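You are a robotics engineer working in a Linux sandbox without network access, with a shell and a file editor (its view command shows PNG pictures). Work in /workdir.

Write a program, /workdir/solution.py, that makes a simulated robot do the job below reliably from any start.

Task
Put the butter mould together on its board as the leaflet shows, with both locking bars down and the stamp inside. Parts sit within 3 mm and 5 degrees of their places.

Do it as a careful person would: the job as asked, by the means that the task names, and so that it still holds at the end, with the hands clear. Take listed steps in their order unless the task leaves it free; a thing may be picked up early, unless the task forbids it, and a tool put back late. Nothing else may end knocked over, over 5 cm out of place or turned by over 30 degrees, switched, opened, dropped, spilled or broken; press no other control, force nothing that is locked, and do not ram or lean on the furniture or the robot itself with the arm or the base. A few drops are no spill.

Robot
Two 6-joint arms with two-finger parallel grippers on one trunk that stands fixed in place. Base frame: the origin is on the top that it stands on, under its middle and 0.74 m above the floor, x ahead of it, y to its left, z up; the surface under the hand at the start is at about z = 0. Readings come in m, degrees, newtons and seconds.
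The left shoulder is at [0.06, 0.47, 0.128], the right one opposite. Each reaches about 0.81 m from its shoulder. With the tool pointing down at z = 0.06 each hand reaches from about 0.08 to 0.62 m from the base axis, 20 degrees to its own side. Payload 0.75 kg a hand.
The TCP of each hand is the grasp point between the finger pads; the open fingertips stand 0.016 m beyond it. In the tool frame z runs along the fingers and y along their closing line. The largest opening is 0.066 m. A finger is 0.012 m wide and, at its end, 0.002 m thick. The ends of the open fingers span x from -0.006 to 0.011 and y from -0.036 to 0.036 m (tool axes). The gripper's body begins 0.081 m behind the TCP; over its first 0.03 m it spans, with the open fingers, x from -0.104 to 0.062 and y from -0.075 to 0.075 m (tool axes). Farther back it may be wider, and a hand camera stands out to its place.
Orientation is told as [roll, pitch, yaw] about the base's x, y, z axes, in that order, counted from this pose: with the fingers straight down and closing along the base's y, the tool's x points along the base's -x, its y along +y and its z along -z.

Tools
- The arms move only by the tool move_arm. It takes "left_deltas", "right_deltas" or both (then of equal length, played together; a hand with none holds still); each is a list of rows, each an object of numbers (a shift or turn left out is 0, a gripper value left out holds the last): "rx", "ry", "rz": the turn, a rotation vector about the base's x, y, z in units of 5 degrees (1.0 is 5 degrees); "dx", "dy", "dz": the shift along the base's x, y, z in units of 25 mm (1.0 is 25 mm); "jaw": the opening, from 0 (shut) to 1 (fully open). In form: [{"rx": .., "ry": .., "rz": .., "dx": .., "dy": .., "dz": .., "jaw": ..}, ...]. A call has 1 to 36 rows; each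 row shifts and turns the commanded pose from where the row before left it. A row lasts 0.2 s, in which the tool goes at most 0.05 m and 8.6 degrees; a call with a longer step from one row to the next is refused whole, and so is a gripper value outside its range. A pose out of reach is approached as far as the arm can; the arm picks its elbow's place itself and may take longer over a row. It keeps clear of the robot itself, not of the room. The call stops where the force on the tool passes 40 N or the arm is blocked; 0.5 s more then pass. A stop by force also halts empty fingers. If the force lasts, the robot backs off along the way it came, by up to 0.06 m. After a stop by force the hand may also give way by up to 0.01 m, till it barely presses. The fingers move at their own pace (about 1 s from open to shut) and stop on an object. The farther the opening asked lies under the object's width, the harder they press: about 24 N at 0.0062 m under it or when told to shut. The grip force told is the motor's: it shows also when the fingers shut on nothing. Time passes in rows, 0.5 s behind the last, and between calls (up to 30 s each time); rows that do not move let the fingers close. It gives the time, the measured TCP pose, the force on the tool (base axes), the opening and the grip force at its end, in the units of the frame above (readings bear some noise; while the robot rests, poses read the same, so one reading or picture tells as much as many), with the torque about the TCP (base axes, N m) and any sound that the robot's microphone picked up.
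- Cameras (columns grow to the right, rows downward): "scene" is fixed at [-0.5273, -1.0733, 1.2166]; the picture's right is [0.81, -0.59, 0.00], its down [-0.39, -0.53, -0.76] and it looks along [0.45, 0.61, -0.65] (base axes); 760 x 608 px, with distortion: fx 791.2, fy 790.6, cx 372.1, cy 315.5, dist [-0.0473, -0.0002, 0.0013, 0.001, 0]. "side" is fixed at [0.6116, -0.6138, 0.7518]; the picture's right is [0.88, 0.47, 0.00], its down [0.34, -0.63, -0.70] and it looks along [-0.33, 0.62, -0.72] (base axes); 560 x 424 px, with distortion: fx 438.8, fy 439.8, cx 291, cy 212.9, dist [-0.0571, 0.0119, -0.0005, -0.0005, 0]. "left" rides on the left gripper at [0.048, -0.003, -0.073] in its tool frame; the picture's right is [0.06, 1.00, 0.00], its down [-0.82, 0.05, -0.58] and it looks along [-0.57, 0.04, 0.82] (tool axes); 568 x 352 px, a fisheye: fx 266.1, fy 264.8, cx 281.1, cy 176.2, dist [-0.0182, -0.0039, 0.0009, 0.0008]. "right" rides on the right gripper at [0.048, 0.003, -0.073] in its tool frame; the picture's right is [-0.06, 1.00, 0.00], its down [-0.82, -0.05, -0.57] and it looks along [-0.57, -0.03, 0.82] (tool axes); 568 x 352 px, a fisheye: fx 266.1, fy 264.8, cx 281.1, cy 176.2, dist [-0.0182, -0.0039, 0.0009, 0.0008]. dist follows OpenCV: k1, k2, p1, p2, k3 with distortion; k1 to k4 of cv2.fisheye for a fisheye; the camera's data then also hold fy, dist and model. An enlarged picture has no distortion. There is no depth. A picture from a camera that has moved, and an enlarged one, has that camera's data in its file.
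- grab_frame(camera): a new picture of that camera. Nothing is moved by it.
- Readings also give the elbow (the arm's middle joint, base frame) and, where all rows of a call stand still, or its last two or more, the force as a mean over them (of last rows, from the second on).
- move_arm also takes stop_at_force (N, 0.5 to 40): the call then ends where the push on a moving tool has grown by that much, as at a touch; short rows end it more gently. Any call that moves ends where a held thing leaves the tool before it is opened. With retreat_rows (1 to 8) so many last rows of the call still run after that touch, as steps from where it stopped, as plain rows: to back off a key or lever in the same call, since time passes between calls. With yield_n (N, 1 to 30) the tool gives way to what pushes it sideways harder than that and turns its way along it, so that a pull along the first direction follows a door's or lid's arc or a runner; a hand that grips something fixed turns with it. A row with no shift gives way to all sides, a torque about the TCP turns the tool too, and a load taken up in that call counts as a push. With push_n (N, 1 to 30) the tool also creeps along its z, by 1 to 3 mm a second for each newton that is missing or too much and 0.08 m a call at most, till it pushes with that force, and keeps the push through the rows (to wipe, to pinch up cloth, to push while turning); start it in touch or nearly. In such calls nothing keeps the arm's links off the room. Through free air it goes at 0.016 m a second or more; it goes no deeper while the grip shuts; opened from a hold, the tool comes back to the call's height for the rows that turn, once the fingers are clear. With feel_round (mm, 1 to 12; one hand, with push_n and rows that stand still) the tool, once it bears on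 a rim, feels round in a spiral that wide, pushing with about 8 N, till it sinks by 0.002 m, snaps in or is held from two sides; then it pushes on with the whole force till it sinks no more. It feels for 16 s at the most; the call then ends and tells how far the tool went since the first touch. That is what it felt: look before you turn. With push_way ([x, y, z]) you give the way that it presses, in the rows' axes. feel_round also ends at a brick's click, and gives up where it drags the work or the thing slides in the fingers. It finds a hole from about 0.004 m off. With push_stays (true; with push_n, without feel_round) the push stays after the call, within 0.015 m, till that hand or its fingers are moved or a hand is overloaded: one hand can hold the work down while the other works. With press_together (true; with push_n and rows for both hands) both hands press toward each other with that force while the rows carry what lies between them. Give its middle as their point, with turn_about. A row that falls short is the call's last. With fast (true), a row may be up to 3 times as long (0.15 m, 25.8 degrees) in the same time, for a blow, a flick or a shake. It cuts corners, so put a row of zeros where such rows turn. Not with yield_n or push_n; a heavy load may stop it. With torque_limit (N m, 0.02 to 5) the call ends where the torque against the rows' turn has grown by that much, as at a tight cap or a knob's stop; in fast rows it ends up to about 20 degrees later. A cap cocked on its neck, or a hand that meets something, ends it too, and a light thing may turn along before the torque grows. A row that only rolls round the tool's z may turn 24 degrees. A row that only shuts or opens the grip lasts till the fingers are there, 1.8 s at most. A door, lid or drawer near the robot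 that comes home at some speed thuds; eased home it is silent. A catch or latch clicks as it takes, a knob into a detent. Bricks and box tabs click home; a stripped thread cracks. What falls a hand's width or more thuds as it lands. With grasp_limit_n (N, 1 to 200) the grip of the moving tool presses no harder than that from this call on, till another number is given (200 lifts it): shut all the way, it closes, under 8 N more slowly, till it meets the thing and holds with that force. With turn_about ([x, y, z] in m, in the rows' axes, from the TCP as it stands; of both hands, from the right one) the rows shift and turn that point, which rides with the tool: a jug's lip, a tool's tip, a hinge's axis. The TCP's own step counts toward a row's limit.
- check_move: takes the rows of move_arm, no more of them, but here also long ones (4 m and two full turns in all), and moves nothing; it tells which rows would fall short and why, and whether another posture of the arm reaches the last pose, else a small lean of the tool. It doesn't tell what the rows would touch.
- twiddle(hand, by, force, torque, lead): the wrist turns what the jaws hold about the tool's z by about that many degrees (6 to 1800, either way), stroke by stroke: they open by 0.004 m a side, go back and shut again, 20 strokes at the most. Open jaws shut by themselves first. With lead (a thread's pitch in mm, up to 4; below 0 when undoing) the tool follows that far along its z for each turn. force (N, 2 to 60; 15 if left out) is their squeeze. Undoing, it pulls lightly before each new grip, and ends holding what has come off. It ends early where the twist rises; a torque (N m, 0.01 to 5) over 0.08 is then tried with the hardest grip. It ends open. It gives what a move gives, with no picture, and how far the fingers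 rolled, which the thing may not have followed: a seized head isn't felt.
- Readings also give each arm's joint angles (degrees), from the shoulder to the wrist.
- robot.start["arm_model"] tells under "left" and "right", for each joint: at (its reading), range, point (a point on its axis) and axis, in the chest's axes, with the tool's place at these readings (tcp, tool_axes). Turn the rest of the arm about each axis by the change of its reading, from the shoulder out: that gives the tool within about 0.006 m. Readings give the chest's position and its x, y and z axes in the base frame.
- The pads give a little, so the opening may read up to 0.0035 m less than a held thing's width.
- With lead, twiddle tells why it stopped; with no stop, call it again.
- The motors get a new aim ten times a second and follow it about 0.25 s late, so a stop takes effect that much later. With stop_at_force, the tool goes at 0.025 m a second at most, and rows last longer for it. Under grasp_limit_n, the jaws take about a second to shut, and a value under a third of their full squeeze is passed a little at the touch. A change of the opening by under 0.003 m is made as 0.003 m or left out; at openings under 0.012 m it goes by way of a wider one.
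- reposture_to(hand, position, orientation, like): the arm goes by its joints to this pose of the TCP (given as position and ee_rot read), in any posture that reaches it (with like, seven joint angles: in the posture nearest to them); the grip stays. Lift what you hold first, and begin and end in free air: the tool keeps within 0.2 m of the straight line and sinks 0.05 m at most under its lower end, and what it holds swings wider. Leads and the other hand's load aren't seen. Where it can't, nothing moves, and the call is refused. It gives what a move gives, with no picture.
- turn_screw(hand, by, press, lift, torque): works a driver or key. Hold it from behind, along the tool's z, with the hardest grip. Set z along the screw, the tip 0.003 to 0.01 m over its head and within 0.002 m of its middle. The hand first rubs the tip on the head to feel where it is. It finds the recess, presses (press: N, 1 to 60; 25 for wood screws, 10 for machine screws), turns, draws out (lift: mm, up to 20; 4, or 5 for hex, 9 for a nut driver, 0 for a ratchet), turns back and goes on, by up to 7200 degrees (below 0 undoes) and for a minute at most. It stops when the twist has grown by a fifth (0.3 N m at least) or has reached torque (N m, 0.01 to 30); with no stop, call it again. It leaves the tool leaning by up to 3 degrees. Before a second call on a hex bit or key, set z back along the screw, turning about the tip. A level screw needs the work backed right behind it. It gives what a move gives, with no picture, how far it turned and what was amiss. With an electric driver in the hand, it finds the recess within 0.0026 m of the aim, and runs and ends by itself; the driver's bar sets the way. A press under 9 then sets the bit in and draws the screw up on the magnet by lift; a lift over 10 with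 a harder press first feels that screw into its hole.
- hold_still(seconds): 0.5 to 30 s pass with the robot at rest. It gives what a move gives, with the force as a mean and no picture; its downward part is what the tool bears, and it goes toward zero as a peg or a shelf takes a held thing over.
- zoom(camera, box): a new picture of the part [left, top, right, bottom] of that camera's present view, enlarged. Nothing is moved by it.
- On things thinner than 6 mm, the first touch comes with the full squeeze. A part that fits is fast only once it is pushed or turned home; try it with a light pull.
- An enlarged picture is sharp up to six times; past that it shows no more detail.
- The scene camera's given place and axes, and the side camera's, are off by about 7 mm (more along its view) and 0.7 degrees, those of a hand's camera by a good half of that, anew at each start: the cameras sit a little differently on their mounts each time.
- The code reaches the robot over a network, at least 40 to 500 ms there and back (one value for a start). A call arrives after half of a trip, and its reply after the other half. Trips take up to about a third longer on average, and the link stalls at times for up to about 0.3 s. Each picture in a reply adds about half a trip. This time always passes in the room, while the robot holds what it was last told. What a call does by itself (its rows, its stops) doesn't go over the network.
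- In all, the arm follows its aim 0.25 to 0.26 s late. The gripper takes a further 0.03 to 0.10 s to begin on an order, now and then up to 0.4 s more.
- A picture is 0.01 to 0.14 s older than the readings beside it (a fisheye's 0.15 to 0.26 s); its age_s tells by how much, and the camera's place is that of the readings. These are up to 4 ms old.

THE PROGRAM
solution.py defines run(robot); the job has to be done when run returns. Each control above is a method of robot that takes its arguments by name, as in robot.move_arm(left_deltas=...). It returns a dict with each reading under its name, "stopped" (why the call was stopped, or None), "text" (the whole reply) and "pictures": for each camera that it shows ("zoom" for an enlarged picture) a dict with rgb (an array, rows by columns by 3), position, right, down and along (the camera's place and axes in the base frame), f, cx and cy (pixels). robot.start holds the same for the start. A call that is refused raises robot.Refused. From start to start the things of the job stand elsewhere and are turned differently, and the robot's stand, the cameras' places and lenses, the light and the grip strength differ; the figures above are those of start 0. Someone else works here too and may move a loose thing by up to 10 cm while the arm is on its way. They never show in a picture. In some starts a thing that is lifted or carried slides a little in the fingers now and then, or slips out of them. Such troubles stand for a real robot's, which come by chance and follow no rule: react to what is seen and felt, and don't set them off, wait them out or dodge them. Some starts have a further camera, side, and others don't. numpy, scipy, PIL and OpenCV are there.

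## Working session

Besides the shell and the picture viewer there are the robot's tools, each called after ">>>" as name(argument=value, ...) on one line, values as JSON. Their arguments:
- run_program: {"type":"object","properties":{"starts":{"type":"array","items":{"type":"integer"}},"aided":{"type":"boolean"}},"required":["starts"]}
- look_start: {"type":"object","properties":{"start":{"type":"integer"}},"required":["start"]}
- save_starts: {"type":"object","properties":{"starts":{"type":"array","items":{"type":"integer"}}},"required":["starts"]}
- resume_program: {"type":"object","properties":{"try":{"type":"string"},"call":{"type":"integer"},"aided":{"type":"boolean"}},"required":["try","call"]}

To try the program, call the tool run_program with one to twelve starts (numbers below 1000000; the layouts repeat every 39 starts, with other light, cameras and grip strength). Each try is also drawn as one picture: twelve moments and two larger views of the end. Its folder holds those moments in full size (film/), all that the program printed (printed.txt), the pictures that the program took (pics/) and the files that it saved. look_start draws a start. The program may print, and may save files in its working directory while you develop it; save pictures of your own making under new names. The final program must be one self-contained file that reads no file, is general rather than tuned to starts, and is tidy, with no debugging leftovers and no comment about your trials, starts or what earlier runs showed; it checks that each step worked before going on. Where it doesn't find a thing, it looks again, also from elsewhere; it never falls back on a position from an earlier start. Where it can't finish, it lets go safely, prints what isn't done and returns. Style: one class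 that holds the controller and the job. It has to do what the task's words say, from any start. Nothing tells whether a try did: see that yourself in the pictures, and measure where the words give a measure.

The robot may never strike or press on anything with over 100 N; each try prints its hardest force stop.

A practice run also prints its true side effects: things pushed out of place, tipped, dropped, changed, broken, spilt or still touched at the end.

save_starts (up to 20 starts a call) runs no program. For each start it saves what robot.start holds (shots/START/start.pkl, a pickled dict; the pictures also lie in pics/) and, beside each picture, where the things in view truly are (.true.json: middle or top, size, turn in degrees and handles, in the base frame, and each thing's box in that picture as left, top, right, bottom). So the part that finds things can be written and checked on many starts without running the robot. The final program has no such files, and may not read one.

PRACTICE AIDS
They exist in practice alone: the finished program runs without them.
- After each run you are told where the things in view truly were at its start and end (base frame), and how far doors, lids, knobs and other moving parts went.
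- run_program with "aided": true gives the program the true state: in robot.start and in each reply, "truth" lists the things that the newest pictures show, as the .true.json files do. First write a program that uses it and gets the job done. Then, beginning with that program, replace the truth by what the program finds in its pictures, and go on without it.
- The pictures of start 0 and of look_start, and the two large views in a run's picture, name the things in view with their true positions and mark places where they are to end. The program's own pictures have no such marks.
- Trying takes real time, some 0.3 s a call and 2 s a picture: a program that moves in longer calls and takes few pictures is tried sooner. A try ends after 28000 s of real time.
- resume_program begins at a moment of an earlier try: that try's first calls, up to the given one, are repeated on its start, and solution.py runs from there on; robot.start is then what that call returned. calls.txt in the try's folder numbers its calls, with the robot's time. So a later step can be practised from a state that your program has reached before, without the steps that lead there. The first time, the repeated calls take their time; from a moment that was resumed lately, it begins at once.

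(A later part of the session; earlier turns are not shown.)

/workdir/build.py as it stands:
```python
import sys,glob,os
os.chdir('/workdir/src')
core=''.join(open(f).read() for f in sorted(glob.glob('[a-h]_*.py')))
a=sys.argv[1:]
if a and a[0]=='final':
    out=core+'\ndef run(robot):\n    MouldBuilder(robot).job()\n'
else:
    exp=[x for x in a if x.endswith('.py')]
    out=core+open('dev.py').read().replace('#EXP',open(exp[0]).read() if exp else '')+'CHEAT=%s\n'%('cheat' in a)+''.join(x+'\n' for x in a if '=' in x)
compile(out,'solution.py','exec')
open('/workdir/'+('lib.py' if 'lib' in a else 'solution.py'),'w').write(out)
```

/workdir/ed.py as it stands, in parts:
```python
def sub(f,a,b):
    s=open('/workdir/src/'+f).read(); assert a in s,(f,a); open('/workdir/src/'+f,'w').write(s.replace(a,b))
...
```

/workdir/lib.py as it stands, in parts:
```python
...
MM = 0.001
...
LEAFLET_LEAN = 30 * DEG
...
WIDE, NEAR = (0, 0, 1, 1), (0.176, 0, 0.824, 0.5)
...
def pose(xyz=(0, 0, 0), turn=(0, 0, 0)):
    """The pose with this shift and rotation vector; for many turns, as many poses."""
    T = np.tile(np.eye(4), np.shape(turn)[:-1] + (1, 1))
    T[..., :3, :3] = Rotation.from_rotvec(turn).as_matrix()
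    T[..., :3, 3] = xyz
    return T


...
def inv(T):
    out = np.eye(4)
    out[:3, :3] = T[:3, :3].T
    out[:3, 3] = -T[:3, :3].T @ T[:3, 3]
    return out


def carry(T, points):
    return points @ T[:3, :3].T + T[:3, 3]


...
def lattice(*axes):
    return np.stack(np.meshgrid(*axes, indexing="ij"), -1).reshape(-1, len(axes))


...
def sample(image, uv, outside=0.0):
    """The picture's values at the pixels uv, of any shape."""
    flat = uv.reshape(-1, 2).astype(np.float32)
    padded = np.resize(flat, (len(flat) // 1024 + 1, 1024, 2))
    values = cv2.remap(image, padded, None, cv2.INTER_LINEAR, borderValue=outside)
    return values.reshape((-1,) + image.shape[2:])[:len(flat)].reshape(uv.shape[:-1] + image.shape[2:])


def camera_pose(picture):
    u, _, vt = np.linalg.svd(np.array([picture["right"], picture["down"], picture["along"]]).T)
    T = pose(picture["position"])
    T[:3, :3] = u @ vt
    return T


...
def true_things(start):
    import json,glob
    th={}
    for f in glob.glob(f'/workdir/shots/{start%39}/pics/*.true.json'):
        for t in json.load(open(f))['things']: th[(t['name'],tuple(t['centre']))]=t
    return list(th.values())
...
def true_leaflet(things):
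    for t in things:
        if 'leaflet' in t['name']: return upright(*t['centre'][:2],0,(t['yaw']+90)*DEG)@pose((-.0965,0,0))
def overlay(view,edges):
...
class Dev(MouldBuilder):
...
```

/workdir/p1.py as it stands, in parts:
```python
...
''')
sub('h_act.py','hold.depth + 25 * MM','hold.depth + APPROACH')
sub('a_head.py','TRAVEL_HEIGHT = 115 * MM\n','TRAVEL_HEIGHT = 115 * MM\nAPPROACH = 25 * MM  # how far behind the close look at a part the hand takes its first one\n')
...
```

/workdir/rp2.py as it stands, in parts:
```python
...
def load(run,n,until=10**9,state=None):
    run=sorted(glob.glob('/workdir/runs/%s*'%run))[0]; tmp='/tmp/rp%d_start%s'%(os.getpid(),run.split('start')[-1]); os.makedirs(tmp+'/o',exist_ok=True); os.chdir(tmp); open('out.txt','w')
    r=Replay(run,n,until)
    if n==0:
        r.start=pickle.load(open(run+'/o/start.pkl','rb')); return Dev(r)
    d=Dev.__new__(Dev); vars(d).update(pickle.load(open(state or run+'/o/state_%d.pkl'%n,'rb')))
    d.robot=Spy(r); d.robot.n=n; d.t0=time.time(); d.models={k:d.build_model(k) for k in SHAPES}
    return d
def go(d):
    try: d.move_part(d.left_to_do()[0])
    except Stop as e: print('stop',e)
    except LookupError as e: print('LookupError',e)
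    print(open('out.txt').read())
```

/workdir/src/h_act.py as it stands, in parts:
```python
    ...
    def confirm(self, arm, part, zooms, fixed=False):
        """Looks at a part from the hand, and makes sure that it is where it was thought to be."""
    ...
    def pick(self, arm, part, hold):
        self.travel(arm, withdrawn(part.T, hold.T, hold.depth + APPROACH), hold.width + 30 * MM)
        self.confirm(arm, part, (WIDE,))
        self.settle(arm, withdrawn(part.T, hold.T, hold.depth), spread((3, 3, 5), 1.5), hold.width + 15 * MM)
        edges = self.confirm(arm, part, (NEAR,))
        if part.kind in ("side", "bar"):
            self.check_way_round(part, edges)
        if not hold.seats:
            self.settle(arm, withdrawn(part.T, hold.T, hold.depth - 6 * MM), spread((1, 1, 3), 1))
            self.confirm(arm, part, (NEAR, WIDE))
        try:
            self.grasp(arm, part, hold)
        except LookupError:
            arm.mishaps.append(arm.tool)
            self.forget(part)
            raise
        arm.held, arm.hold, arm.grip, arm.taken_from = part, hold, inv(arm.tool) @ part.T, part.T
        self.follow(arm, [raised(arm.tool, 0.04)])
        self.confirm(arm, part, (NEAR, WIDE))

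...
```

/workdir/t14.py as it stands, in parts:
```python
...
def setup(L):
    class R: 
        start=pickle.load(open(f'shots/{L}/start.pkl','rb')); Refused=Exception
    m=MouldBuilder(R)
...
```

```bash
cd /workdir; cat src/dev.py; cat st.sh vs.py rp2.py; grep -n "" runs/033_start216/out.txt | sed -n '1,400p' | awk -F: '{print}' | grep -E "SAY|PLAN|SCAN|FORGET|DROP" | cut -c1-260 | head -60
```

```text
import time, pickle, os, traceback, sys, builtins
if __name__!='lib':
    import types; sys.modules['lib']=types.ModuleType('lib'); sys.modules['lib'].Record=Record; Record.__module__='lib'
KIND={'mould board':'board','grooved mould side':'side','mould end':'end','notched locking bar':'bar','butter stamp':'stamp'}
def fmt(g): return '[%6.2f %6.2f %6.2f |%6.2f %6.2f %6.2f]'%(*(g[:3]/MM),*(g[3:]/DEG))
def true_things(start):
    import json,glob
    th={}
    for f in glob.glob(f'/workdir/shots/{start%39}/pics/*.true.json'):
        for t in json.load(open(f))['things']: th[(t['name'],tuple(t['centre']))]=t
    return list(th.values())
def true_parts(things):
    return [Record(kind=KIND[t['name']],seat=None,T=upright(*t['centre'][:2],0,(t['yaw']+(90 if KIND[t['name']] in('end','bar') else 0))*DEG)) for t in things if t['name'] in KIND]
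def true_leaflet(things):
    for t in things:
        if 'leaflet' in t['name']: return upright(*t['centre'][:2],0,(t['yaw']+90)*DEG)@pose((-.0965,0,0))
def overlay(view,edges):
    im=(255*np.clip(view.rgb[:,:,::-1]/255,0,1)**.7).astype('u1'); s=1.5
    im=cv2.resize(im,None,fx=s,fy=s,interpolation=cv2.INTER_CUBIC)
    for e in edges:
        if e.view is view:
            for uv,o,f,fr in zip(e.uv,e.miss,e.found,e.free):
                c=(0,0,255) if not f else (0,255,255) if abs(o)>1 else (255,255,0) if fr else (0,255,0)
                cv2.circle(im,tuple(np.round(((uv+.5)*s-.5)*8).astype(int)),7,c,-1,cv2.LINE_AA,3)
    return im
class Spy:
    def __init__(s,robot): s.r=robot; s.start=robot.start; s.n=0; s.Refused=robot.Refused; s.last=robot.start; s.wall=0
    def __getattr__(s,k):
        def f(**a):
            s.n+=1; t=time.time(); r=getattr(s.r,k)(**a); s.wall+=time.time()-t
            if 't' in r and 'left_position' in r: s.last=r
            if __name__!='lib':
                with open('o/rec.pkl','ab') as file: pickle.dump((s.n,k,a,{**r,'pictures':{c:{x:y for x,y in p.items() if x!='rgb'} for c,p in r.get('pictures',{}).items()}}),file)
            m=re.search(r'[^\n]*\(row \d+:[^\n]*',r.get('text',''))
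            if m and 'stretched' not in m[0]: open('out.txt','a').write('%4d      SHORT %s %d rows: %s\n'%(s.n,k,len(list(a.values())[0]),re.sub(r'(, \d+){3,}',' ..',m[0])[:200]))
            return r
        return f
class Dev(MouldBuilder):
    def __init__(self,robot):
        self.t0=time.time(); self.nlook=0; os.makedirs('o',exist_ok=True)
        super().__init__(Spy(robot))
        if __name__!='lib': pickle.dump(robot.start,open('o/start.pkl','wb'))
    def P(self,*a):
        open('out.txt','a').write('%4d %4.0f '%(self.robot.n,time.time()-self.t0)+' '.join(('%.3f'%x if isinstance(x,float) else str(x)) for x in a)+'\n')
    def cheat(self):
        th=true_things(int(os.getcwd().split('start')[-1].split('_')[0]))
        self.parts=true_parts(th); self.board=[p for p in self.parts if p.kind=='board'][0]; self.leaflet=true_leaflet(th); self.lost=[]
    def look(self,arm,centre,*a,**k):
        before=arm.tool; grip=arm.grip; state=pickle.dumps((self.parts,self.board,self.arms,self.fixed)) if KEEP else None
        edges=super().look(arm,centre,*a,**k)
        views=list({id(e.view):e.view for e in edges}.values()); parts=list({id(e.part):e.part for e in edges}.values())
        self.P('  look',arm.name[0],len(views),'d',fmt(twist(before,arm.tool)),'grip '+fmt(gap(grip,arm.grip)) if arm.held else '',' '.join('%s%s%.2f'%(p.kind[:2],'*' if p is arm.held else '',self.support(edges,p)) for p in parts))
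        if views:
            ims=[overlay(v,edges) for v in views]; h=max(i.shape[0] for i in ims)
            cv2.imwrite('o/%04d.jpg'%self.robot.n,np.hstack([np.pad(i,((0,h-i.shape[0]),(0,0),(0,0))) for i in ims]),[1,88])
        if KEEP: open('o/%04d.pkl'%self.robot.n,'wb').write(state)
        return edges
    def send(self,arm,moves,opening=None,**k):
        before=arm.read
        try: super().send(arm,moves,opening,**k)
        except LookupError as e: self.P('  STOPPED',e,self.robot.last['stopped']); raise
        with open('sends.txt','a') as f:
            print(self.robot.n,arm.name[0],len(moves),*np.round(self.joint_moves(arm,twist(before,arm.read))/DEG,2),*np.round(arm.read[:3,3]*1000,1),*arm.force,arm.opening,file=f)
    def trace(self,part,frame,lead,height,load,stuck):
        self.P('   step',part.kind,'to',height,fmt(gap(frame,part.T@lead)),'load %.1f'%load,'stuck %d'%stuck if stuck else '')
    def plan(self,kind):
        pickle.dump({k:v for k,v in vars(self).items() if k not in ('robot','t0','models') and not callable(v)},open('o/state_%d.pkl'%self.robot.n,'wb'))
        r=super().plan(kind); part,arm,hold,goal,seat=r; grip=hold.T
        self.P('PLAN',kind,arm.name,'lean %.0f>%.0f'%(tilt_of(part.T@grip)/DEG,tilt_of(goal@grip)/DEG),'up',np.round(part.T[2,:3],2),np.round(grip[:3,3]*1000),'from',np.round(part.T[:2,3],3),'to',np.round(goal[:3,3],3),'DRAG' if not hold.width else 'RELAY' if seat is None else '')
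        return r
    def work_in(self,arm,seat,lead):
        n=self.robot.n; r=super().work_in(arm,seat,lead); self.P('WORK',arm.held.kind,r,'calls',self.robot.n-n); return r
    def release(self,arm,seat):
        p=arm.held
        if seat is not None: self.P('RELEASE',fmt(gap(self.board.T@seat,p.T)),arm.force,'board',np.round(self.board.T[:2,3]*1000,1))
        else: self.P('SETDOWN',np.round(p.T[2,:3],3),'low %.1f'%(carry(p.T,self.models[p.kind].body)[:,2].min()/MM),arm.force)
        super().release(arm,seat)
    def scan(self):
        views=super().scan()
        self.P('SCAN',''.join(v.eye.name[0] if v.eye.name!='side' else 'x' for v in views),'lost',[p.kind for p in self.lost],' '.join('%s(%.0f,%.0f,%.0f%s)'%(p.kind[:2],*p.T[:2,3]/MM,yaw_of(p.T)/DEG,'' if p.T[2,2]>.999 else ' up%s'%np.round(p.T[2,:3],2)) for p in self.parts if p.seat is None))
        edges=[self.match_edges(e,2.5) for e in self.edges_of(views,self.parts)]
        ims=[cv2.resize(overlay(v,edges),(700,620),interpolation=cv2.INTER_AREA) for v in views]
        while len(ims)%3: ims.append(ims[0]*0)
        cv2.imwrite('o/%04d.jpg'%self.robot.n,np.vstack([np.hstack(ims[k:k+3]) for k in range(0,len(ims),3)]),[1,88])
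        return views
    def find_lean(self,side,views):
        a=tilt_of(side.seat); super().find_lean(side,views)
        if abs(a-tilt_of(side.seat))>.01: self.P('LEAN',tilt_of(side.seat)/DEG,fmt(gap(self.board.T@self.own_seat(side),side.T)))
    def straighten(self,side):
        self.P('STRAIGHTEN'); super().straighten(side)
    def forget(self,part):
        self.P('FORGET',part.kind,np.round(part.T[:3,3],3)); super().forget(part)
#EXP
KEEP=False
RESUME=None
SETBACKS=8
VERBOSE=False
def run(robot):
    if RESUME:
        d=Dev.__new__(Dev); vars(d).update(pickle.load(open('/workdir/runs/%s/o/state_%d.pkl'%RESUME,'rb'))); os.makedirs('o',exist_ok=True)
        d.robot=Spy(robot); d.robot.n=RESUME[1]; d.t0=time.time(); d.models={k:d.build_model(k) for k in SHAPES}; d.find_mount=lambda arm:None
        first=[1]; survey=d.survey; back=d.draw_back
        d.draw_back=lambda:None if d.robot.n==RESUME[1] else back()
        d.survey=lambda:None if d.robot.n==RESUME[1] and not d.lost else survey()
    else: d=Dev(robot)
    def say(*a,**k):
        if 'file' not in k: d.P('SAY',*a)
        builtins.print(*a,**k)
    globals()['print']=say
    try:
        if CHEAT: d.cheat()
        d.job()
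    except Exception:
        d.P(traceback.format_exc()); print(traceback.format_exc()[-600:])
    d.P('END sim',d.robot.last['t'],'robot wall',d.robot.wall)
#!/bin/bash
# summary of the runs with a prefix
for d in runs/$1*; do echo "== $d $(grep -c 'WORK.*True' $d/out.txt) ok, $(grep -c 'WORK.*False' $d/out.txt) retries, $(grep -c RELAY $d/out.txt) relays; $(tail -1 $d/out.txt)"; grep "DROP\|DRAG\|LEAN\|STRAIGHTEN\|SAY\|Error\|WORK.*False" $d/out.txt | grep -v "put together"| cut -c1-170 | head -${2:-8}; done
import sys,cv2,numpy as np,glob
d=sorted(glob.glob('runs/%s*'%sys.argv[1]))[0]
ims=[]
for n in sys.argv[2:]:
    i=cv2.imread(d+'/o/%04d.jpg'%int(n));cv2.putText(i,n,(5,25),0,0.9,(0,255,255),2);ims.append(i)
W=max(i.shape[1] for i in ims);rows=[];cur=[]
W=max(W,1700)
for i in ims:
    if sum(c.shape[1] for c in cur)+i.shape[1]>W+10: rows.append(cur);cur=[]
    cur.append(i)
rows.append(cur)
o=[]
for r in rows:
    h=max(i.shape[0] for i in r);x=np.hstack([np.pad(i,((0,h-i.shape[0]),(0,0),(0,0))) for i in r]);o.append(np.pad(x,((0,0),(0,W+10-x.shape[1]),(0,0))))
o=np.vstack(o);s=min(1,2000/o.shape[1],1600/o.shape[0])
cv2.imwrite('m.png',cv2.resize(o,None,fx=s,fy=s,interpolation=cv2.INTER_AREA))
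"""Offline replay of a recorded run: d=load(run,N) gives the controller as it was at PLAN after call N."""
from lib import *
import glob,lib
class Stop(BaseException): pass
class Replay:
    class Refused(Exception): pass
    def __init__(s,run,n,until):
        s.rec={}; f=open(run+'/o/rec.pkl','rb'); s.n=n; s.until=until; s.start={}
        try:
            while 1: r=pickle.load(f); s.rec[r[0]]=r
        except EOFError: pass
        zs=[k for k in s.rec if s.rec[k][1]=='zoom']; files=sorted(glob.glob(run+'/pics/*zoom.png'),key=lambda p:int(os.path.basename(p).split('_')[0]))
        s.png=dict(zip(zs[::-1],files[::-1]))
    def __getattr__(s,k):
        def f(**a):
            s.n+=1
            if s.n>s.until: raise Stop('until')
            n,kk,aa,r=s.rec[s.n]
            if kk!=k: raise Stop('diverged at %d: %s vs %s'%(n,k,kk))
            if k=='zoom': r['pictures']['zoom']['rgb']=cv2.imread(s.png[n])[:,:,::-1].copy()
            return r
        return f
def load(run,n,until=10**9,state=None):
    run=sorted(glob.glob('/workdir/runs/%s*'%run))[0]; tmp='/tmp/rp%d_start%s'%(os.getpid(),run.split('start')[-1]); os.makedirs(tmp+'/o',exist_ok=True); os.chdir(tmp); open('out.txt','w')
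    r=Replay(run,n,until)
    if n==0:
        r.start=pickle.load(open(run+'/o/start.pkl','rb')); return Dev(r)
    d=Dev.__new__(Dev); vars(d).update(pickle.load(open(state or run+'/o/state_%d.pkl'%n,'rb')))
    d.robot=Spy(r); d.robot.n=n; d.t0=time.time(); d.models={k:d.build_model(k) for k in SHAPES}
    return d
def go(d):
    try: d.move_part(d.left_to_do()[0])
    except Stop as e: print('stop',e)
    except LookupError as e: print('LookupError',e)
    print(open('out.txt').read())
1:  12  129 FORGET side [ 0.295  0.04  -0.   ]
2:  12  214 SCAN sssllrrxxx lost [] en(80,-255,-6) en(57,-314,9) ba(296,-299,19) ba(324,-171,142) st(211,313,100) bo(146,-51,-85) si(173,191,13) si(295,40,90)
3:  13  240 PLAN side left lean 0>0 up [0. 0. 1.] [ 0.  0. 41.] from [0.295 0.04 ] to [ 0.184 -0.048  0.014] 
32:  57  310 PLAN side left lean 0>0 up [-0.  0.  1.] [ 0.  0. 41.] from [0.173 0.191] to [ 0.108 -0.055  0.014] 
65: 104  389 PLAN end right lean 0>0 up [ 0. -0.  1.] [ 0.  0. 38.] from [ 0.08  -0.255] to [ 0.151 -0.108  0.022] 
69: 118  416 DROP end 5 10 board frame [147. -63. 122.]
70: 118  416 FORGET end [ 0.096 -0.205  0.122]
71: 118  416 SAY Looking again: the end slipped out of the fingers.
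72: 130  472 SCAN rrssssllxxxx lost [] en(58,-314,9) ba(296,-299,19) ba(324,-171,142) st(211,313,100) bo(146,-52,-85) en(82,-259,175 up[-0. -1.  0.])
73: 130  493 PLAN end right lean 0>0 up [-0.  0.  1.] [ 0.  0. 38.] from [ 0.058 -0.314] to [ 0.151 -0.107  0.022] 
75: 133  506 FORGET end [ 0.058 -0.313  0.   ]
76: 133  506 SAY Looking again: the end is not where it was.
77: 146  560 SCAN rrssssllxxxx lost [] ba(296,-298,19) ba(324,-170,142) st(211,314,100) bo(146,-51,-85) en(81,-259,175 up[-0. -1. -0.]) en(54,-363,178 up[-0.  1. -0.])
78: 146  600 PLAN end right lean 0>0 up [-0. -1. -0.] [-28. -22.  26.] from [ 0.081 -0.259] to [ 0.138 -0.238  0.006] DRAG
80: 155  626 FORGET end [ 0.138 -0.238  0.006]
81: 167  677 SCAN rrssssllxxxx lost [] ba(296,-298,19) ba(324,-170,142) st(211,314,100) bo(146,-51,-85) en(54,-363,179 up[-0.  1.  0.]) en(139,-236,-5 up[0. 1. 0.])
82: 167  681 PLAN end right lean 20>20 up [-0.  1.  0.] [28. 21. 31.] from [ 0.054 -0.363] to [-0.049 -0.325  0.006] DRAG
84: 176  699 FORGET end [-0.049 -0.325  0.006]
85: 188  731 SCAN rrssssllxxxx lost [] ba(296,-298,19) ba(324,-170,142) st(211,314,100) bo(146,-51,-85) en(139,-237,-5 up[ 0.  1. -0.]) en(-32,-330,-1 up[ 0. -1.  0.])
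86: 188  751 PLAN end right lean 40>50 up [ 0.  1. -0.] [-30.   8.  26.] from [ 0.139 -0.237] to [0.368 0.14  0.035] RELAY
95: 225  822 PLAN end left lean 42>48 up [-1.  0. -0.] [ 0.  0. 38.] from [0.369 0.142] to [ 0.344 -0.024  0.   ] RELAY
104: 272  897 PLAN end right lean 0>0 up [-0. -0.  1.] [ 0.  0. 38.] from [ 0.347 -0.025] to [ 0.15  -0.106  0.022] 
106: 277  907 FORGET end [ 0.347 -0.024  0.   ]
107: 277  907 SAY Looking again: the end is not where it was.
108: 290  963 SCAN rrssssllxxxx lost [] ba(297,-297,19) ba(325,-170,142) st(212,315,100) bo(147,-50,-85) en(-31,-329,-1 up[ 0. -1.  0.]) en(348,-24,-7)
109: 290  966 PLAN end right lean 0>0 up [0. 0. 1.] [ 0.  0. 38.] from [ 0.348 -0.024] to [ 0.151 -0.106  0.022] 
111: 293  972 FORGET end [ 0.348 -0.024  0.   ]
112: 293  972 SAY Looking again: the end is not where it was.
113: 306 1029 SCAN rrssssllxxxx lost [] ba(297,-297,19) ba(325,-169,142) st(212,315,100) bo(147,-50,-85) en(-31,-329,-1 up[ 0. -1.  0.]) en(348,-24,-6)
114: 306 1030 PLAN end right lean 0>0 up [0. 0. 1.] [ 0.  0. 38.] from [ 0.348 -0.024] to [ 0.152 -0.106  0.022] 
116: 309 1035 FORGET end [ 0.348 -0.024  0.   ]
117: 309 1035 SAY Looking again: the end is not where it was.
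118: 322 1059 SCAN rrssssllxxxx lost [] ba(297,-297,19) ba(325,-169,142) st(212,315,100) bo(147,-50,-85) en(-31,-329,-1 up[ 0. -1.  0.]) en(348,-24,-7)
119: 322 1060 PLAN end right lean 0>0 up [0. 0. 1.] [ 0.  0. 38.] from [ 0.348 -0.024] to [ 0.152 -0.106  0.022] 
121: 325 1065 FORGET end [ 0.348 -0.024  0.   ]
122: 325 1065 SAY Looking again: the end is not where it was.
123: 338 1096 SCAN rrssssllxxxx lost [] ba(297,-297,19) ba(325,-169,142) st(212,315,100) bo(147,-50,-85) en(-31,-329,-1 up[ 0. -1.  0.]) en(348,-24,-7)
124: 338 1097 PLAN end right lean 0>0 up [0. 0. 1.] [ 0.  0. 38.] from [ 0.348 -0.024] to [ 0.152 -0.106  0.022] 
164: 393 1202 PLAN end right lean 40>50 up [ 0. -1.  0.] [-30.  -8.  26.] from [-0.031 -0.329] to [-0.112 -0.204  0.034] RELAY
169: 408 1229 DROP end 6 29 board frame [ 152. -255.  167.]
170: 408 1229 FORGET end [-0.093 -0.226  0.167]
171: 408 1229 SAY Looking again: the end slipped out of the fingers.
172: 420 1285 SCAN ssssllrrxxxx lost [] ba(297,-297,19) ba(325,-169,142) st(212,315,100) bo(147,-50,-85) en(-75,-247,60 up[ 0. -1. -0.])
173: 420 1300 PLAN end right lean 34>56 up [ 0. -1. -0.] [-29.  -9.  26.] from [-0.075 -0.247] to [0.28  0.024 0.034] RELAY
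178: 441 1341 DROP end 14 34 board frame [ 155. -132.  157.]
179: 441 1341 FORGET end [ 0.029 -0.216  0.157]
180: 441 1341 SAY Looking again: the end slipped out of the fingers.
181: 453 1377 FORGET end [-0.139 -0.128  0.006]
182: 453 1443 SCAN ssssllrrxxxx lost [] ba(297,-297,19) ba(325,-169,142) st(212,315,100) bo(147,-50,-85) en(-139,-128,-55 up[-0.01  1.    0.  ])
183: 453 1453 PLAN end left lean 40>50 up [-0.01  1.    0.  ] [-30.   8.  26.] from [-0.139 -0.128] to [0.216 0.176 0.034] RELAY
192: 494 1553 PLAN end left lean 42>48 up [-1. -0.  0.] [ 0.  0. 38.] from [0.216 0.176] to [ 0.348 -0.068  0.   ] RELAY
201: 531 1612 PLAN end right lean 0>0 up [ 0. -0.  1.] [ 0.  0. 38.] from [ 0.347 -0.069] to [0.142 0.005 0.022] 
244: 593 1717 PLAN bar right lean 0>0 up [-0. -0.  1.] [ 0.  0. 25.] from [ 0.297 -0.298] to [ 0.154 -0.133  0.056] 
279: 638 1799 PLAN bar right lean 0>0 up [-0. -0.  1.] [ 0.  0. 25.] from [ 0.325 -0.169] to [0.14  0.032 0.056] 
311: 680 1874 PLAN stamp left lean 8>8 up [0. 0. 1.] [ 0.  0. 73.] from [0.212 0.315] to [ 0.147 -0.05   0.022] 
359: 743 1985 SAY The mould is put together.
```

```bash
cd /workdir; sed -n '95,130p' runs/033_start216/out.txt | cut -c1-200; python3 vs.py 033_start216 277 293 290
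```

```text
 225  822 PLAN end left lean 42>48 up [-1.  0. -0.] [ 0.  0. 38.] from [0.369 0.142] to [ 0.344 -0.024  0.   ] RELAY
 232  839   look l 1 d [  4.94   0.49   2.26 |  0.32   0.04   0.19]  st0.92 bo1.00 en1.00
 235  843   look l 1 d [  0.03  -0.27   0.14 | -0.04   0.01  -0.04]  en1.00
 239  847   look l 2 d [ -0.04   0.06  -0.11 |  0.03  -0.03   0.02]  en1.00 st0.75 bo1.00
 246  856   look l 2 d [  0.21  -0.18   0.10 |  0.01  -0.15  -0.01] grip [ -0.67   0.44  -0.35 |  0.28  -0.11  -0.74] en*1.00 st0.88 bo1.00
 252  870   look l 4 d [ -4.37  -0.04  -1.40 | -0.87  -0.23  -0.44] grip [  0.23   0.06  -0.23 |  0.02  -0.06   0.24] en*0.99 ba1.00 bo1.00 si0.25 si0.99
 257  878   look l 4 d [  0.34  -0.32   0.02 | -0.08  -0.07  -0.09] grip [ -0.04  -0.03   0.03 | -0.03   0.02   0.00] en*0.98 ba0.99 bo1.00 si0.75 si0.97
 267  890 SETDOWN [ 0.007 -0.004  1.   ] low -0.0 [-1.7  3.8  5.3]
 272  896   look l 2 d [  0.02   0.06  -0.52 |  0.00  -0.01  -0.00]  en1.00 ba0.99
 272  897 PLAN end right lean 0>0 up [-0. -0.  1.] [ 0.  0. 38.] from [ 0.347 -0.025] to [ 0.15  -0.106  0.022] 
 277  907   look r 1 d [ -0.35  -3.61  -2.42 | -0.36   0.23  -0.22]  ba0.96 bo1.00 si0.42 en0.56
 277  907 FORGET end [ 0.347 -0.024  0.   ]
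 277  907 SAY Looking again: the end is not where it was.
 290  963 SCAN rrssssllxxxx lost [] ba(297,-297,19) ba(325,-170,142) st(212,315,100) bo(147,-50,-85) en(-31,-329,-1 up[ 0. -1.  0.]) en(348,-24,-7)
 290  966 PLAN end right lean 0>0 up [0. 0. 1.] [ 0.  0. 38.] from [ 0.348 -0.024] to [ 0.151 -0.106  0.022] 
 293  972   look r 1 d [  0.30   0.36  -0.03 | -0.08  -0.07   0.03]  ba1.00 bo1.00 si0.42 en0.58
 293  972 FORGET end [ 0.348 -0.024  0.   ]
 293  972 SAY Looking again: the end is not where it was.
 306 1029 SCAN rrssssllxxxx lost [] ba(297,-297,19) ba(325,-169,142) st(212,315,100) bo(147,-50,-85) en(-31,-329,-1 up[ 0. -1.  0.]) en(348,-24,-6)
 306 1030 PLAN end right lean 0>0 up [0. 0. 1.] [ 0.  0. 38.] from [ 0.348 -0.024] to [ 0.152 -0.106  0.022] 
 309 1035   look r 1 d [ -0.04   0.26  -0.24 | -0.07  -0.01  -0.10]  ba0.96 bo1.00 si0.58 en0.56
 309 1035 FORGET end [ 0.348 -0.024  0.   ]
 309 1035 SAY Looking again: the end is not where it was.
 322 1059 SCAN rrssssllxxxx lost [] ba(297,-297,19) ba(325,-169,142) st(212,315,100) bo(147,-50,-85) en(-31,-329,-1 up[ 0. -1.  0.]) en(348,-24,-7)
 322 1060 PLAN end right lean 0>0 up [0. 0. 1.] [ 0.  0. 38.] from [ 0.348 -0.024] to [ 0.152 -0.106  0.022] 
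 325 1065   look r 1 d [  0.49   0.87  -0.26 |  0.06  -0.14  -0.03]  ba0.98 bo1.00 si0.58 en0.58
 325 1065 FORGET end [ 0.348 -0.024  0.   ]
 325 1065 SAY Looking again: the end is not where it was.
 338 1096 SCAN rrssssllxxxx lost [] ba(297,-297,19) ba(325,-169,142) st(212,315,100) bo(147,-50,-85) en(-31,-329,-1 up[ 0. -1.  0.]) en(348,-24,-7)
 338 1097 PLAN end right lean 0>0 up [0. 0. 1.] [ 0.  0. 38.] from [ 0.348 -0.024] to [ 0.152 -0.106  0.022] 
 341 1103   look r 1 d [  0.14   0.43   0.01 | -0.08  -0.06  -0.05]  ba0.99 bo1.00 si0.58 en0.90
 344 1107   look r 1 d [ -0.01   0.02  -0.18 |  0.03   0.15  -0.01]  ba1.00 en1.00
 349 1114   look r 2 d [  0.01   0.10   0.09 |  0.04   0.01  -0.05] grip [  0.01  -0.96  -0.06 |  0.17   0.66  -0.30] ba0.99 en*0.91 bo0.42
 353 1122   look r 2 d [ -0.36   0.52  -0.14 |  0.20  -0.07   0.15] grip [  0.00  -0.03  -0.15 |  0.02   0.07   0.17] ba0.00 bo1.00 si1.00 si0.96 en*0.94
 361 1135   look r 4 d [ -0.09   0.38   0.45 | -0.15   0.07  -0.11] grip [  0.08   0.51   0.43 |  0.43  -0.85  -0.11] ba0.99 bo0.99 si0.97 si0.88 en*0.98
 361 1135    step end to 58.500 [ -1.78  -0.25  69.08 |  0.33   8.26   0.67] load 0.0 
```

View /workdir/m.png

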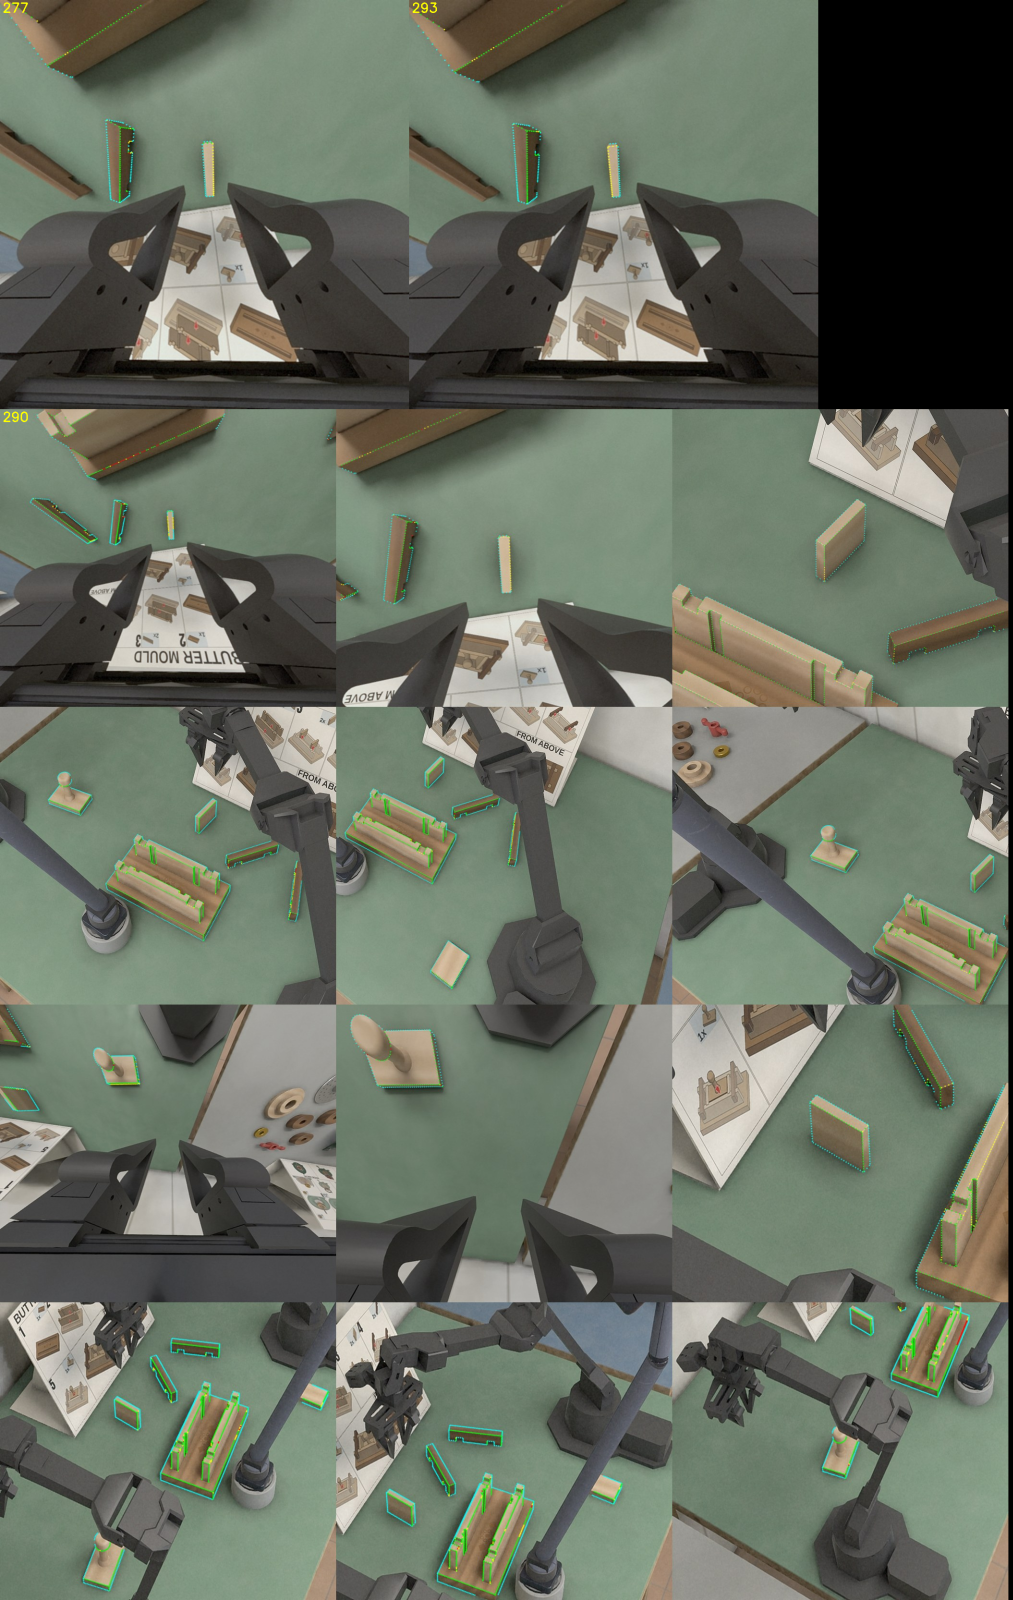

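```bash
cd /workdir; python3 build.py lib; cat > q9.py <<'E'
from rp2 import *
d=load('033_start216',290,294)
old=Dev.look
def look(self,arm,*a,**k):
    edges=old(self,arm,*a,**k)
    for e in edges:
        if e.part.kind in('end','bar'):
            print(e.part.kind,'scale px/mm',e.scale.mean()*MM)
            for k in np.unique(e.edge):
                m=(e.edge==k)
                print('  ',k,m.sum(),'outline',e.outline[m].mean(),'free',e.free[m].mean(),'miss',np.round(e.miss[m].mean(),2),np.round(e.miss[m].std(),2),'str',e.strength[m].mean().round(1))
    cv2.imwrite('/workdir/m.png',cv2.resize(overlay(edges[0].view,edges)[250:450,350:550],None,fx=4,fy=4,interpolation=cv2.INTER_CUBIC))
    return edges
Dev.look=look
go(d)
E
OMP_NUM_THREADS=1 python3 q9.py
```

```text
bar scale px/mm 0.8700787595268831
   0 3 outline 1.0 free 1.0 miss -0.19 0.15 str 6.5
   1 17 outline 1.0 free 1.0 miss 0.03 0.27 str 5.7
   2 3 outline 1.0 free 1.0 miss -0.06 0.39 str 6.1
   4 2 outline 1.0 free 0.5 miss 0.39 0.36 str 5.3
   5 41 outline 0.0 free 0.0 miss 0.11 0.29 str 14.7
   11 41 outline 1.0 free 1.0 miss -0.02 0.08 str 18.7
   15 2 outline 1.0 free 1.0 miss 0.31 0.02 str 3.5
   17 4 outline 1.0 free 1.0 miss -0.13 0.11 str 10.7
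   22 4 outline 1.0 free 1.0 miss 0.02 0.07 str 15.4
   23 4 outline 0.0 free 0.0 miss 0.76 0.22 str 11.7
   24 8 outline 1.0 free 1.0 miss -0.18 0.15 str 10.8
   30 3 outline 0.0 free 0.0 miss -0.09 0.29 str 3.1
   34 8 outline 0.0 free 0.0 miss 0.67 0.59 str 9.3
   35 8 outline 1.0 free 1.0 miss -0.14 0.05 str 13.8
end scale px/mm 1.0149259604194543
   1 22 outline 1.0 free 1.0 miss 1.58 0.19 str 12.7
   3 22 outline 1.0 free 1.0 miss 0.09 0.16 str 12.1
   4 3 outline 1.0 free 1.0 miss 0.27 0.34 str 11.7
   6 3 outline 0.0 free 0.0 miss 1.17 0.11 str 15.2
   7 3 outline 1.0 free 1.0 miss 0.13 0.1 str 12.2
LookupError the end is not where it was
 290    0 PLAN end right lean 0>0 up [0. 0. 1.] [ 0.  0. 38.] from [ 0.348 -0.024] to [ 0.151 -0.106  0.022] 
 293    0   look r 1 d [  0.30   0.36  -0.03 | -0.08  -0.07   0.03]  ba1.00 bo1.00 si0.42 en0.58
 293    0 FORGET end [ 0.348 -0.024  0.   ]
```

```bash
cd /workdir; cp -r src src_033; python3 - <<'E'
from ed import *
sub('h_act.py',"        self.confirm(arm, part, (WIDE,))\n","        self.confirm(arm, part, (WIDE, NEAR))\n")
E
cat ed.py; ls shots/5 shots/5/pics; python3 - <<'E'
import json,glob
for f in glob.glob('/workdir/shots/5/pics/*.true.json'):
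    print(f,[ (t['name'],t.get('box')) for t in json.load(open(f))['things'] if 'leaflet' in t['name']])
print([t for t in json.load(open(f))['things']][:2])
E
```

```text
def sub(f,a,b):
    s=open('/workdir/src/'+f).read(); assert a in s,(f,a); open('/workdir/src/'+f,'w').write(s.replace(a,b))
def cut(f,start,end,new):
    s=open('/workdir/src/'+f).read(); i=s.index(start); j=len(s) if end is None else s.index(end,i); open('/workdir/src/'+f,'w').write(s[:i]+new+s[j:])
shots/5:
pics
start.pkl

shots/5/pics:
000_left.json
000_left.png
000_left.true.json
000_right.json
000_right.png
000_right.true.json
000_scene.json
000_scene.png
000_scene.true.json
000_side.json
000_side.png
000_side.true.json
/workdir/shots/5/pics/000_side.true.json [('mould leaflet', [358, 171, 537, 380])]
/workdir/shots/5/pics/000_scene.true.json [('mould leaflet', [127, 125, 294, 339])]
/workdir/shots/5/pics/000_right.true.json [('mould leaflet', [278, 180, 527, 411])]
/workdir/shots/5/pics/000_left.true.json [('mould leaflet', [75, 165, 375, 375])]
[{'name': 'mould board', 'centre': [0.38, -0.011, 0.011], 'size': [0.25, 0.13, 0.022], 'yaw': 58.0, 'tilt': 0, 'foot_top_z': [0.0, 0.022], 'box': [68, -38, 285, 164]}, {'name': 'grooved mould side', 'centre': [0.163, -0.029, 0.03], 'size': [0.21, 0.016, 0.06], 'yaw': -67.0, 'tilt': 0, 'foot_top_z': [0.0, 0.06], 'box': [38, -112, 219, -7]}]
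```

```bash
cd /workdir; cat > q10.py <<'E'
from lib import *
import pickle
out=[]
for L in range(39):
    st=pickle.load(open(f'shots/{L}/start.pkl','rb')); T=true_leaflet(true_things(L))@pose(turn=(0,LEAFLET_LEAN,0))
    g=lattice([0],np.linspace(.22,-.22,330),np.linspace(.31,-.01,240)); P=carry(T,g)
    best=None
    for name,p in st['pictures'].items():
        C=camera_pose(p); loc=carry(inv(C),P); K=np.array([[p['f'],0,p['cx']],[0,p.get('fy',p['f']),p['cy']],[0,0,1]])
        if (C[:3,3]-T[:3,3])@T[:3,0]>0: continue
        if name in('left','right'): uv=cv2.fisheye.projectPoints(loc[None],np.zeros(3),np.zeros(3),K,np.array(p['dist'][:4]))[0][0]
        else: uv=cv2.projectPoints(loc,np.zeros(3),np.zeros(3),K,np.array(p['dist']))[0][:,0]
        im=sample(p['rgb'].astype('f4'),uv).reshape(330,240,3).transpose(1,0,2)
        area=cv2.contourArea(cv2.convexHull(uv.astype('f4')))**.3*(im.mean(2)>110).mean()**2
        if best is None or area>best[0]: best=(area,im)
    im=np.ascontiguousarray(best[1][:,:,::-1].astype('u1')) if best else np.zeros((240,330,3),'u1')
    cv2.putText(im,str(L),(5,20),0,.7,(0,0,255),2); out.append(im)
out+= [out[0]*0]*3
cv2.imwrite('m.png',np.vstack([np.hstack(out[k:k+6]) for k in range(0,42,6)]))
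E
python3 q10.py
```

```text
Traceback (most recent call last):
  File "/workdir/q10.py", line 5, in <module>
    st=pickle.load(open(f'shots/{L}/start.pkl','rb')); T=true_leaflet(true_things(L))@pose(turn=(0,LEAFLET_LEAN,0))
                                                         ~~~~~~~~~~~~~~~~~~~~~~~~~~~~^~~~~~~~~~~~~~~~~~~~~~~~~~~~~~
ValueError: matmul: Input operand 0 does not have enough dimensions (has 0, gufunc core with signature (n?,k),(k,m?)->(n?,m?) requires 1)
```

View /workdir/m.png

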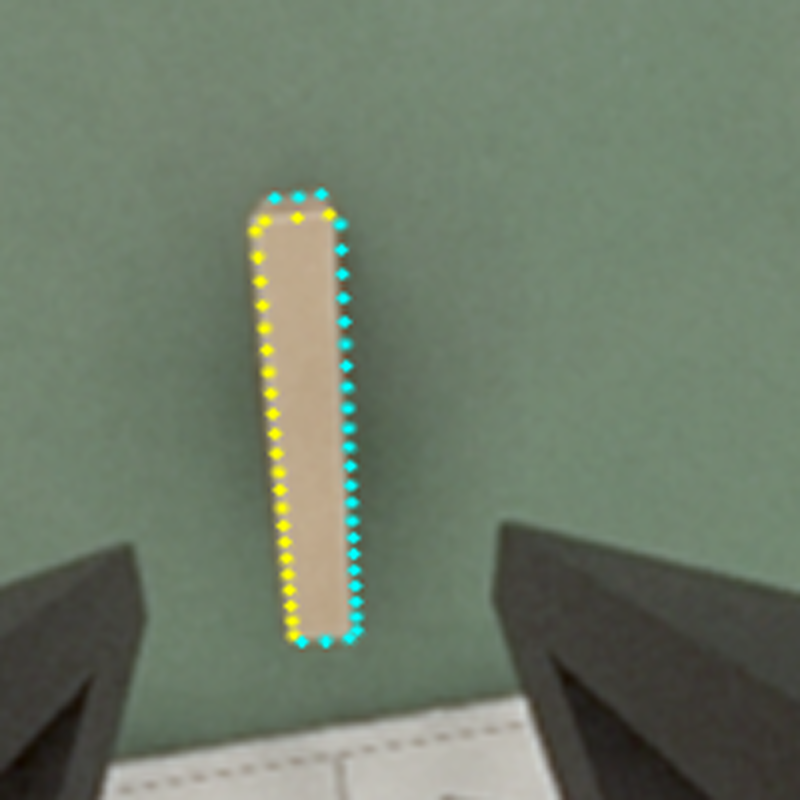

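```bash
cd /workdir; sed -i "s/    st=pickle.load(open(f'shots/    if true_leaflet(true_things(L)) is None: print('no leaflet',L,{t['name'] for t in true_things(L)}); out.append(np.zeros((240,330,3),'u1')); continue\n    st=pickle.load(open(f'shots/" q10.py; python3 q10.py
```

```text
no leaflet 34 {'notched locking bar', 'mould end', 'grooved mould side', 'butter stamp', 'mould board'}
```

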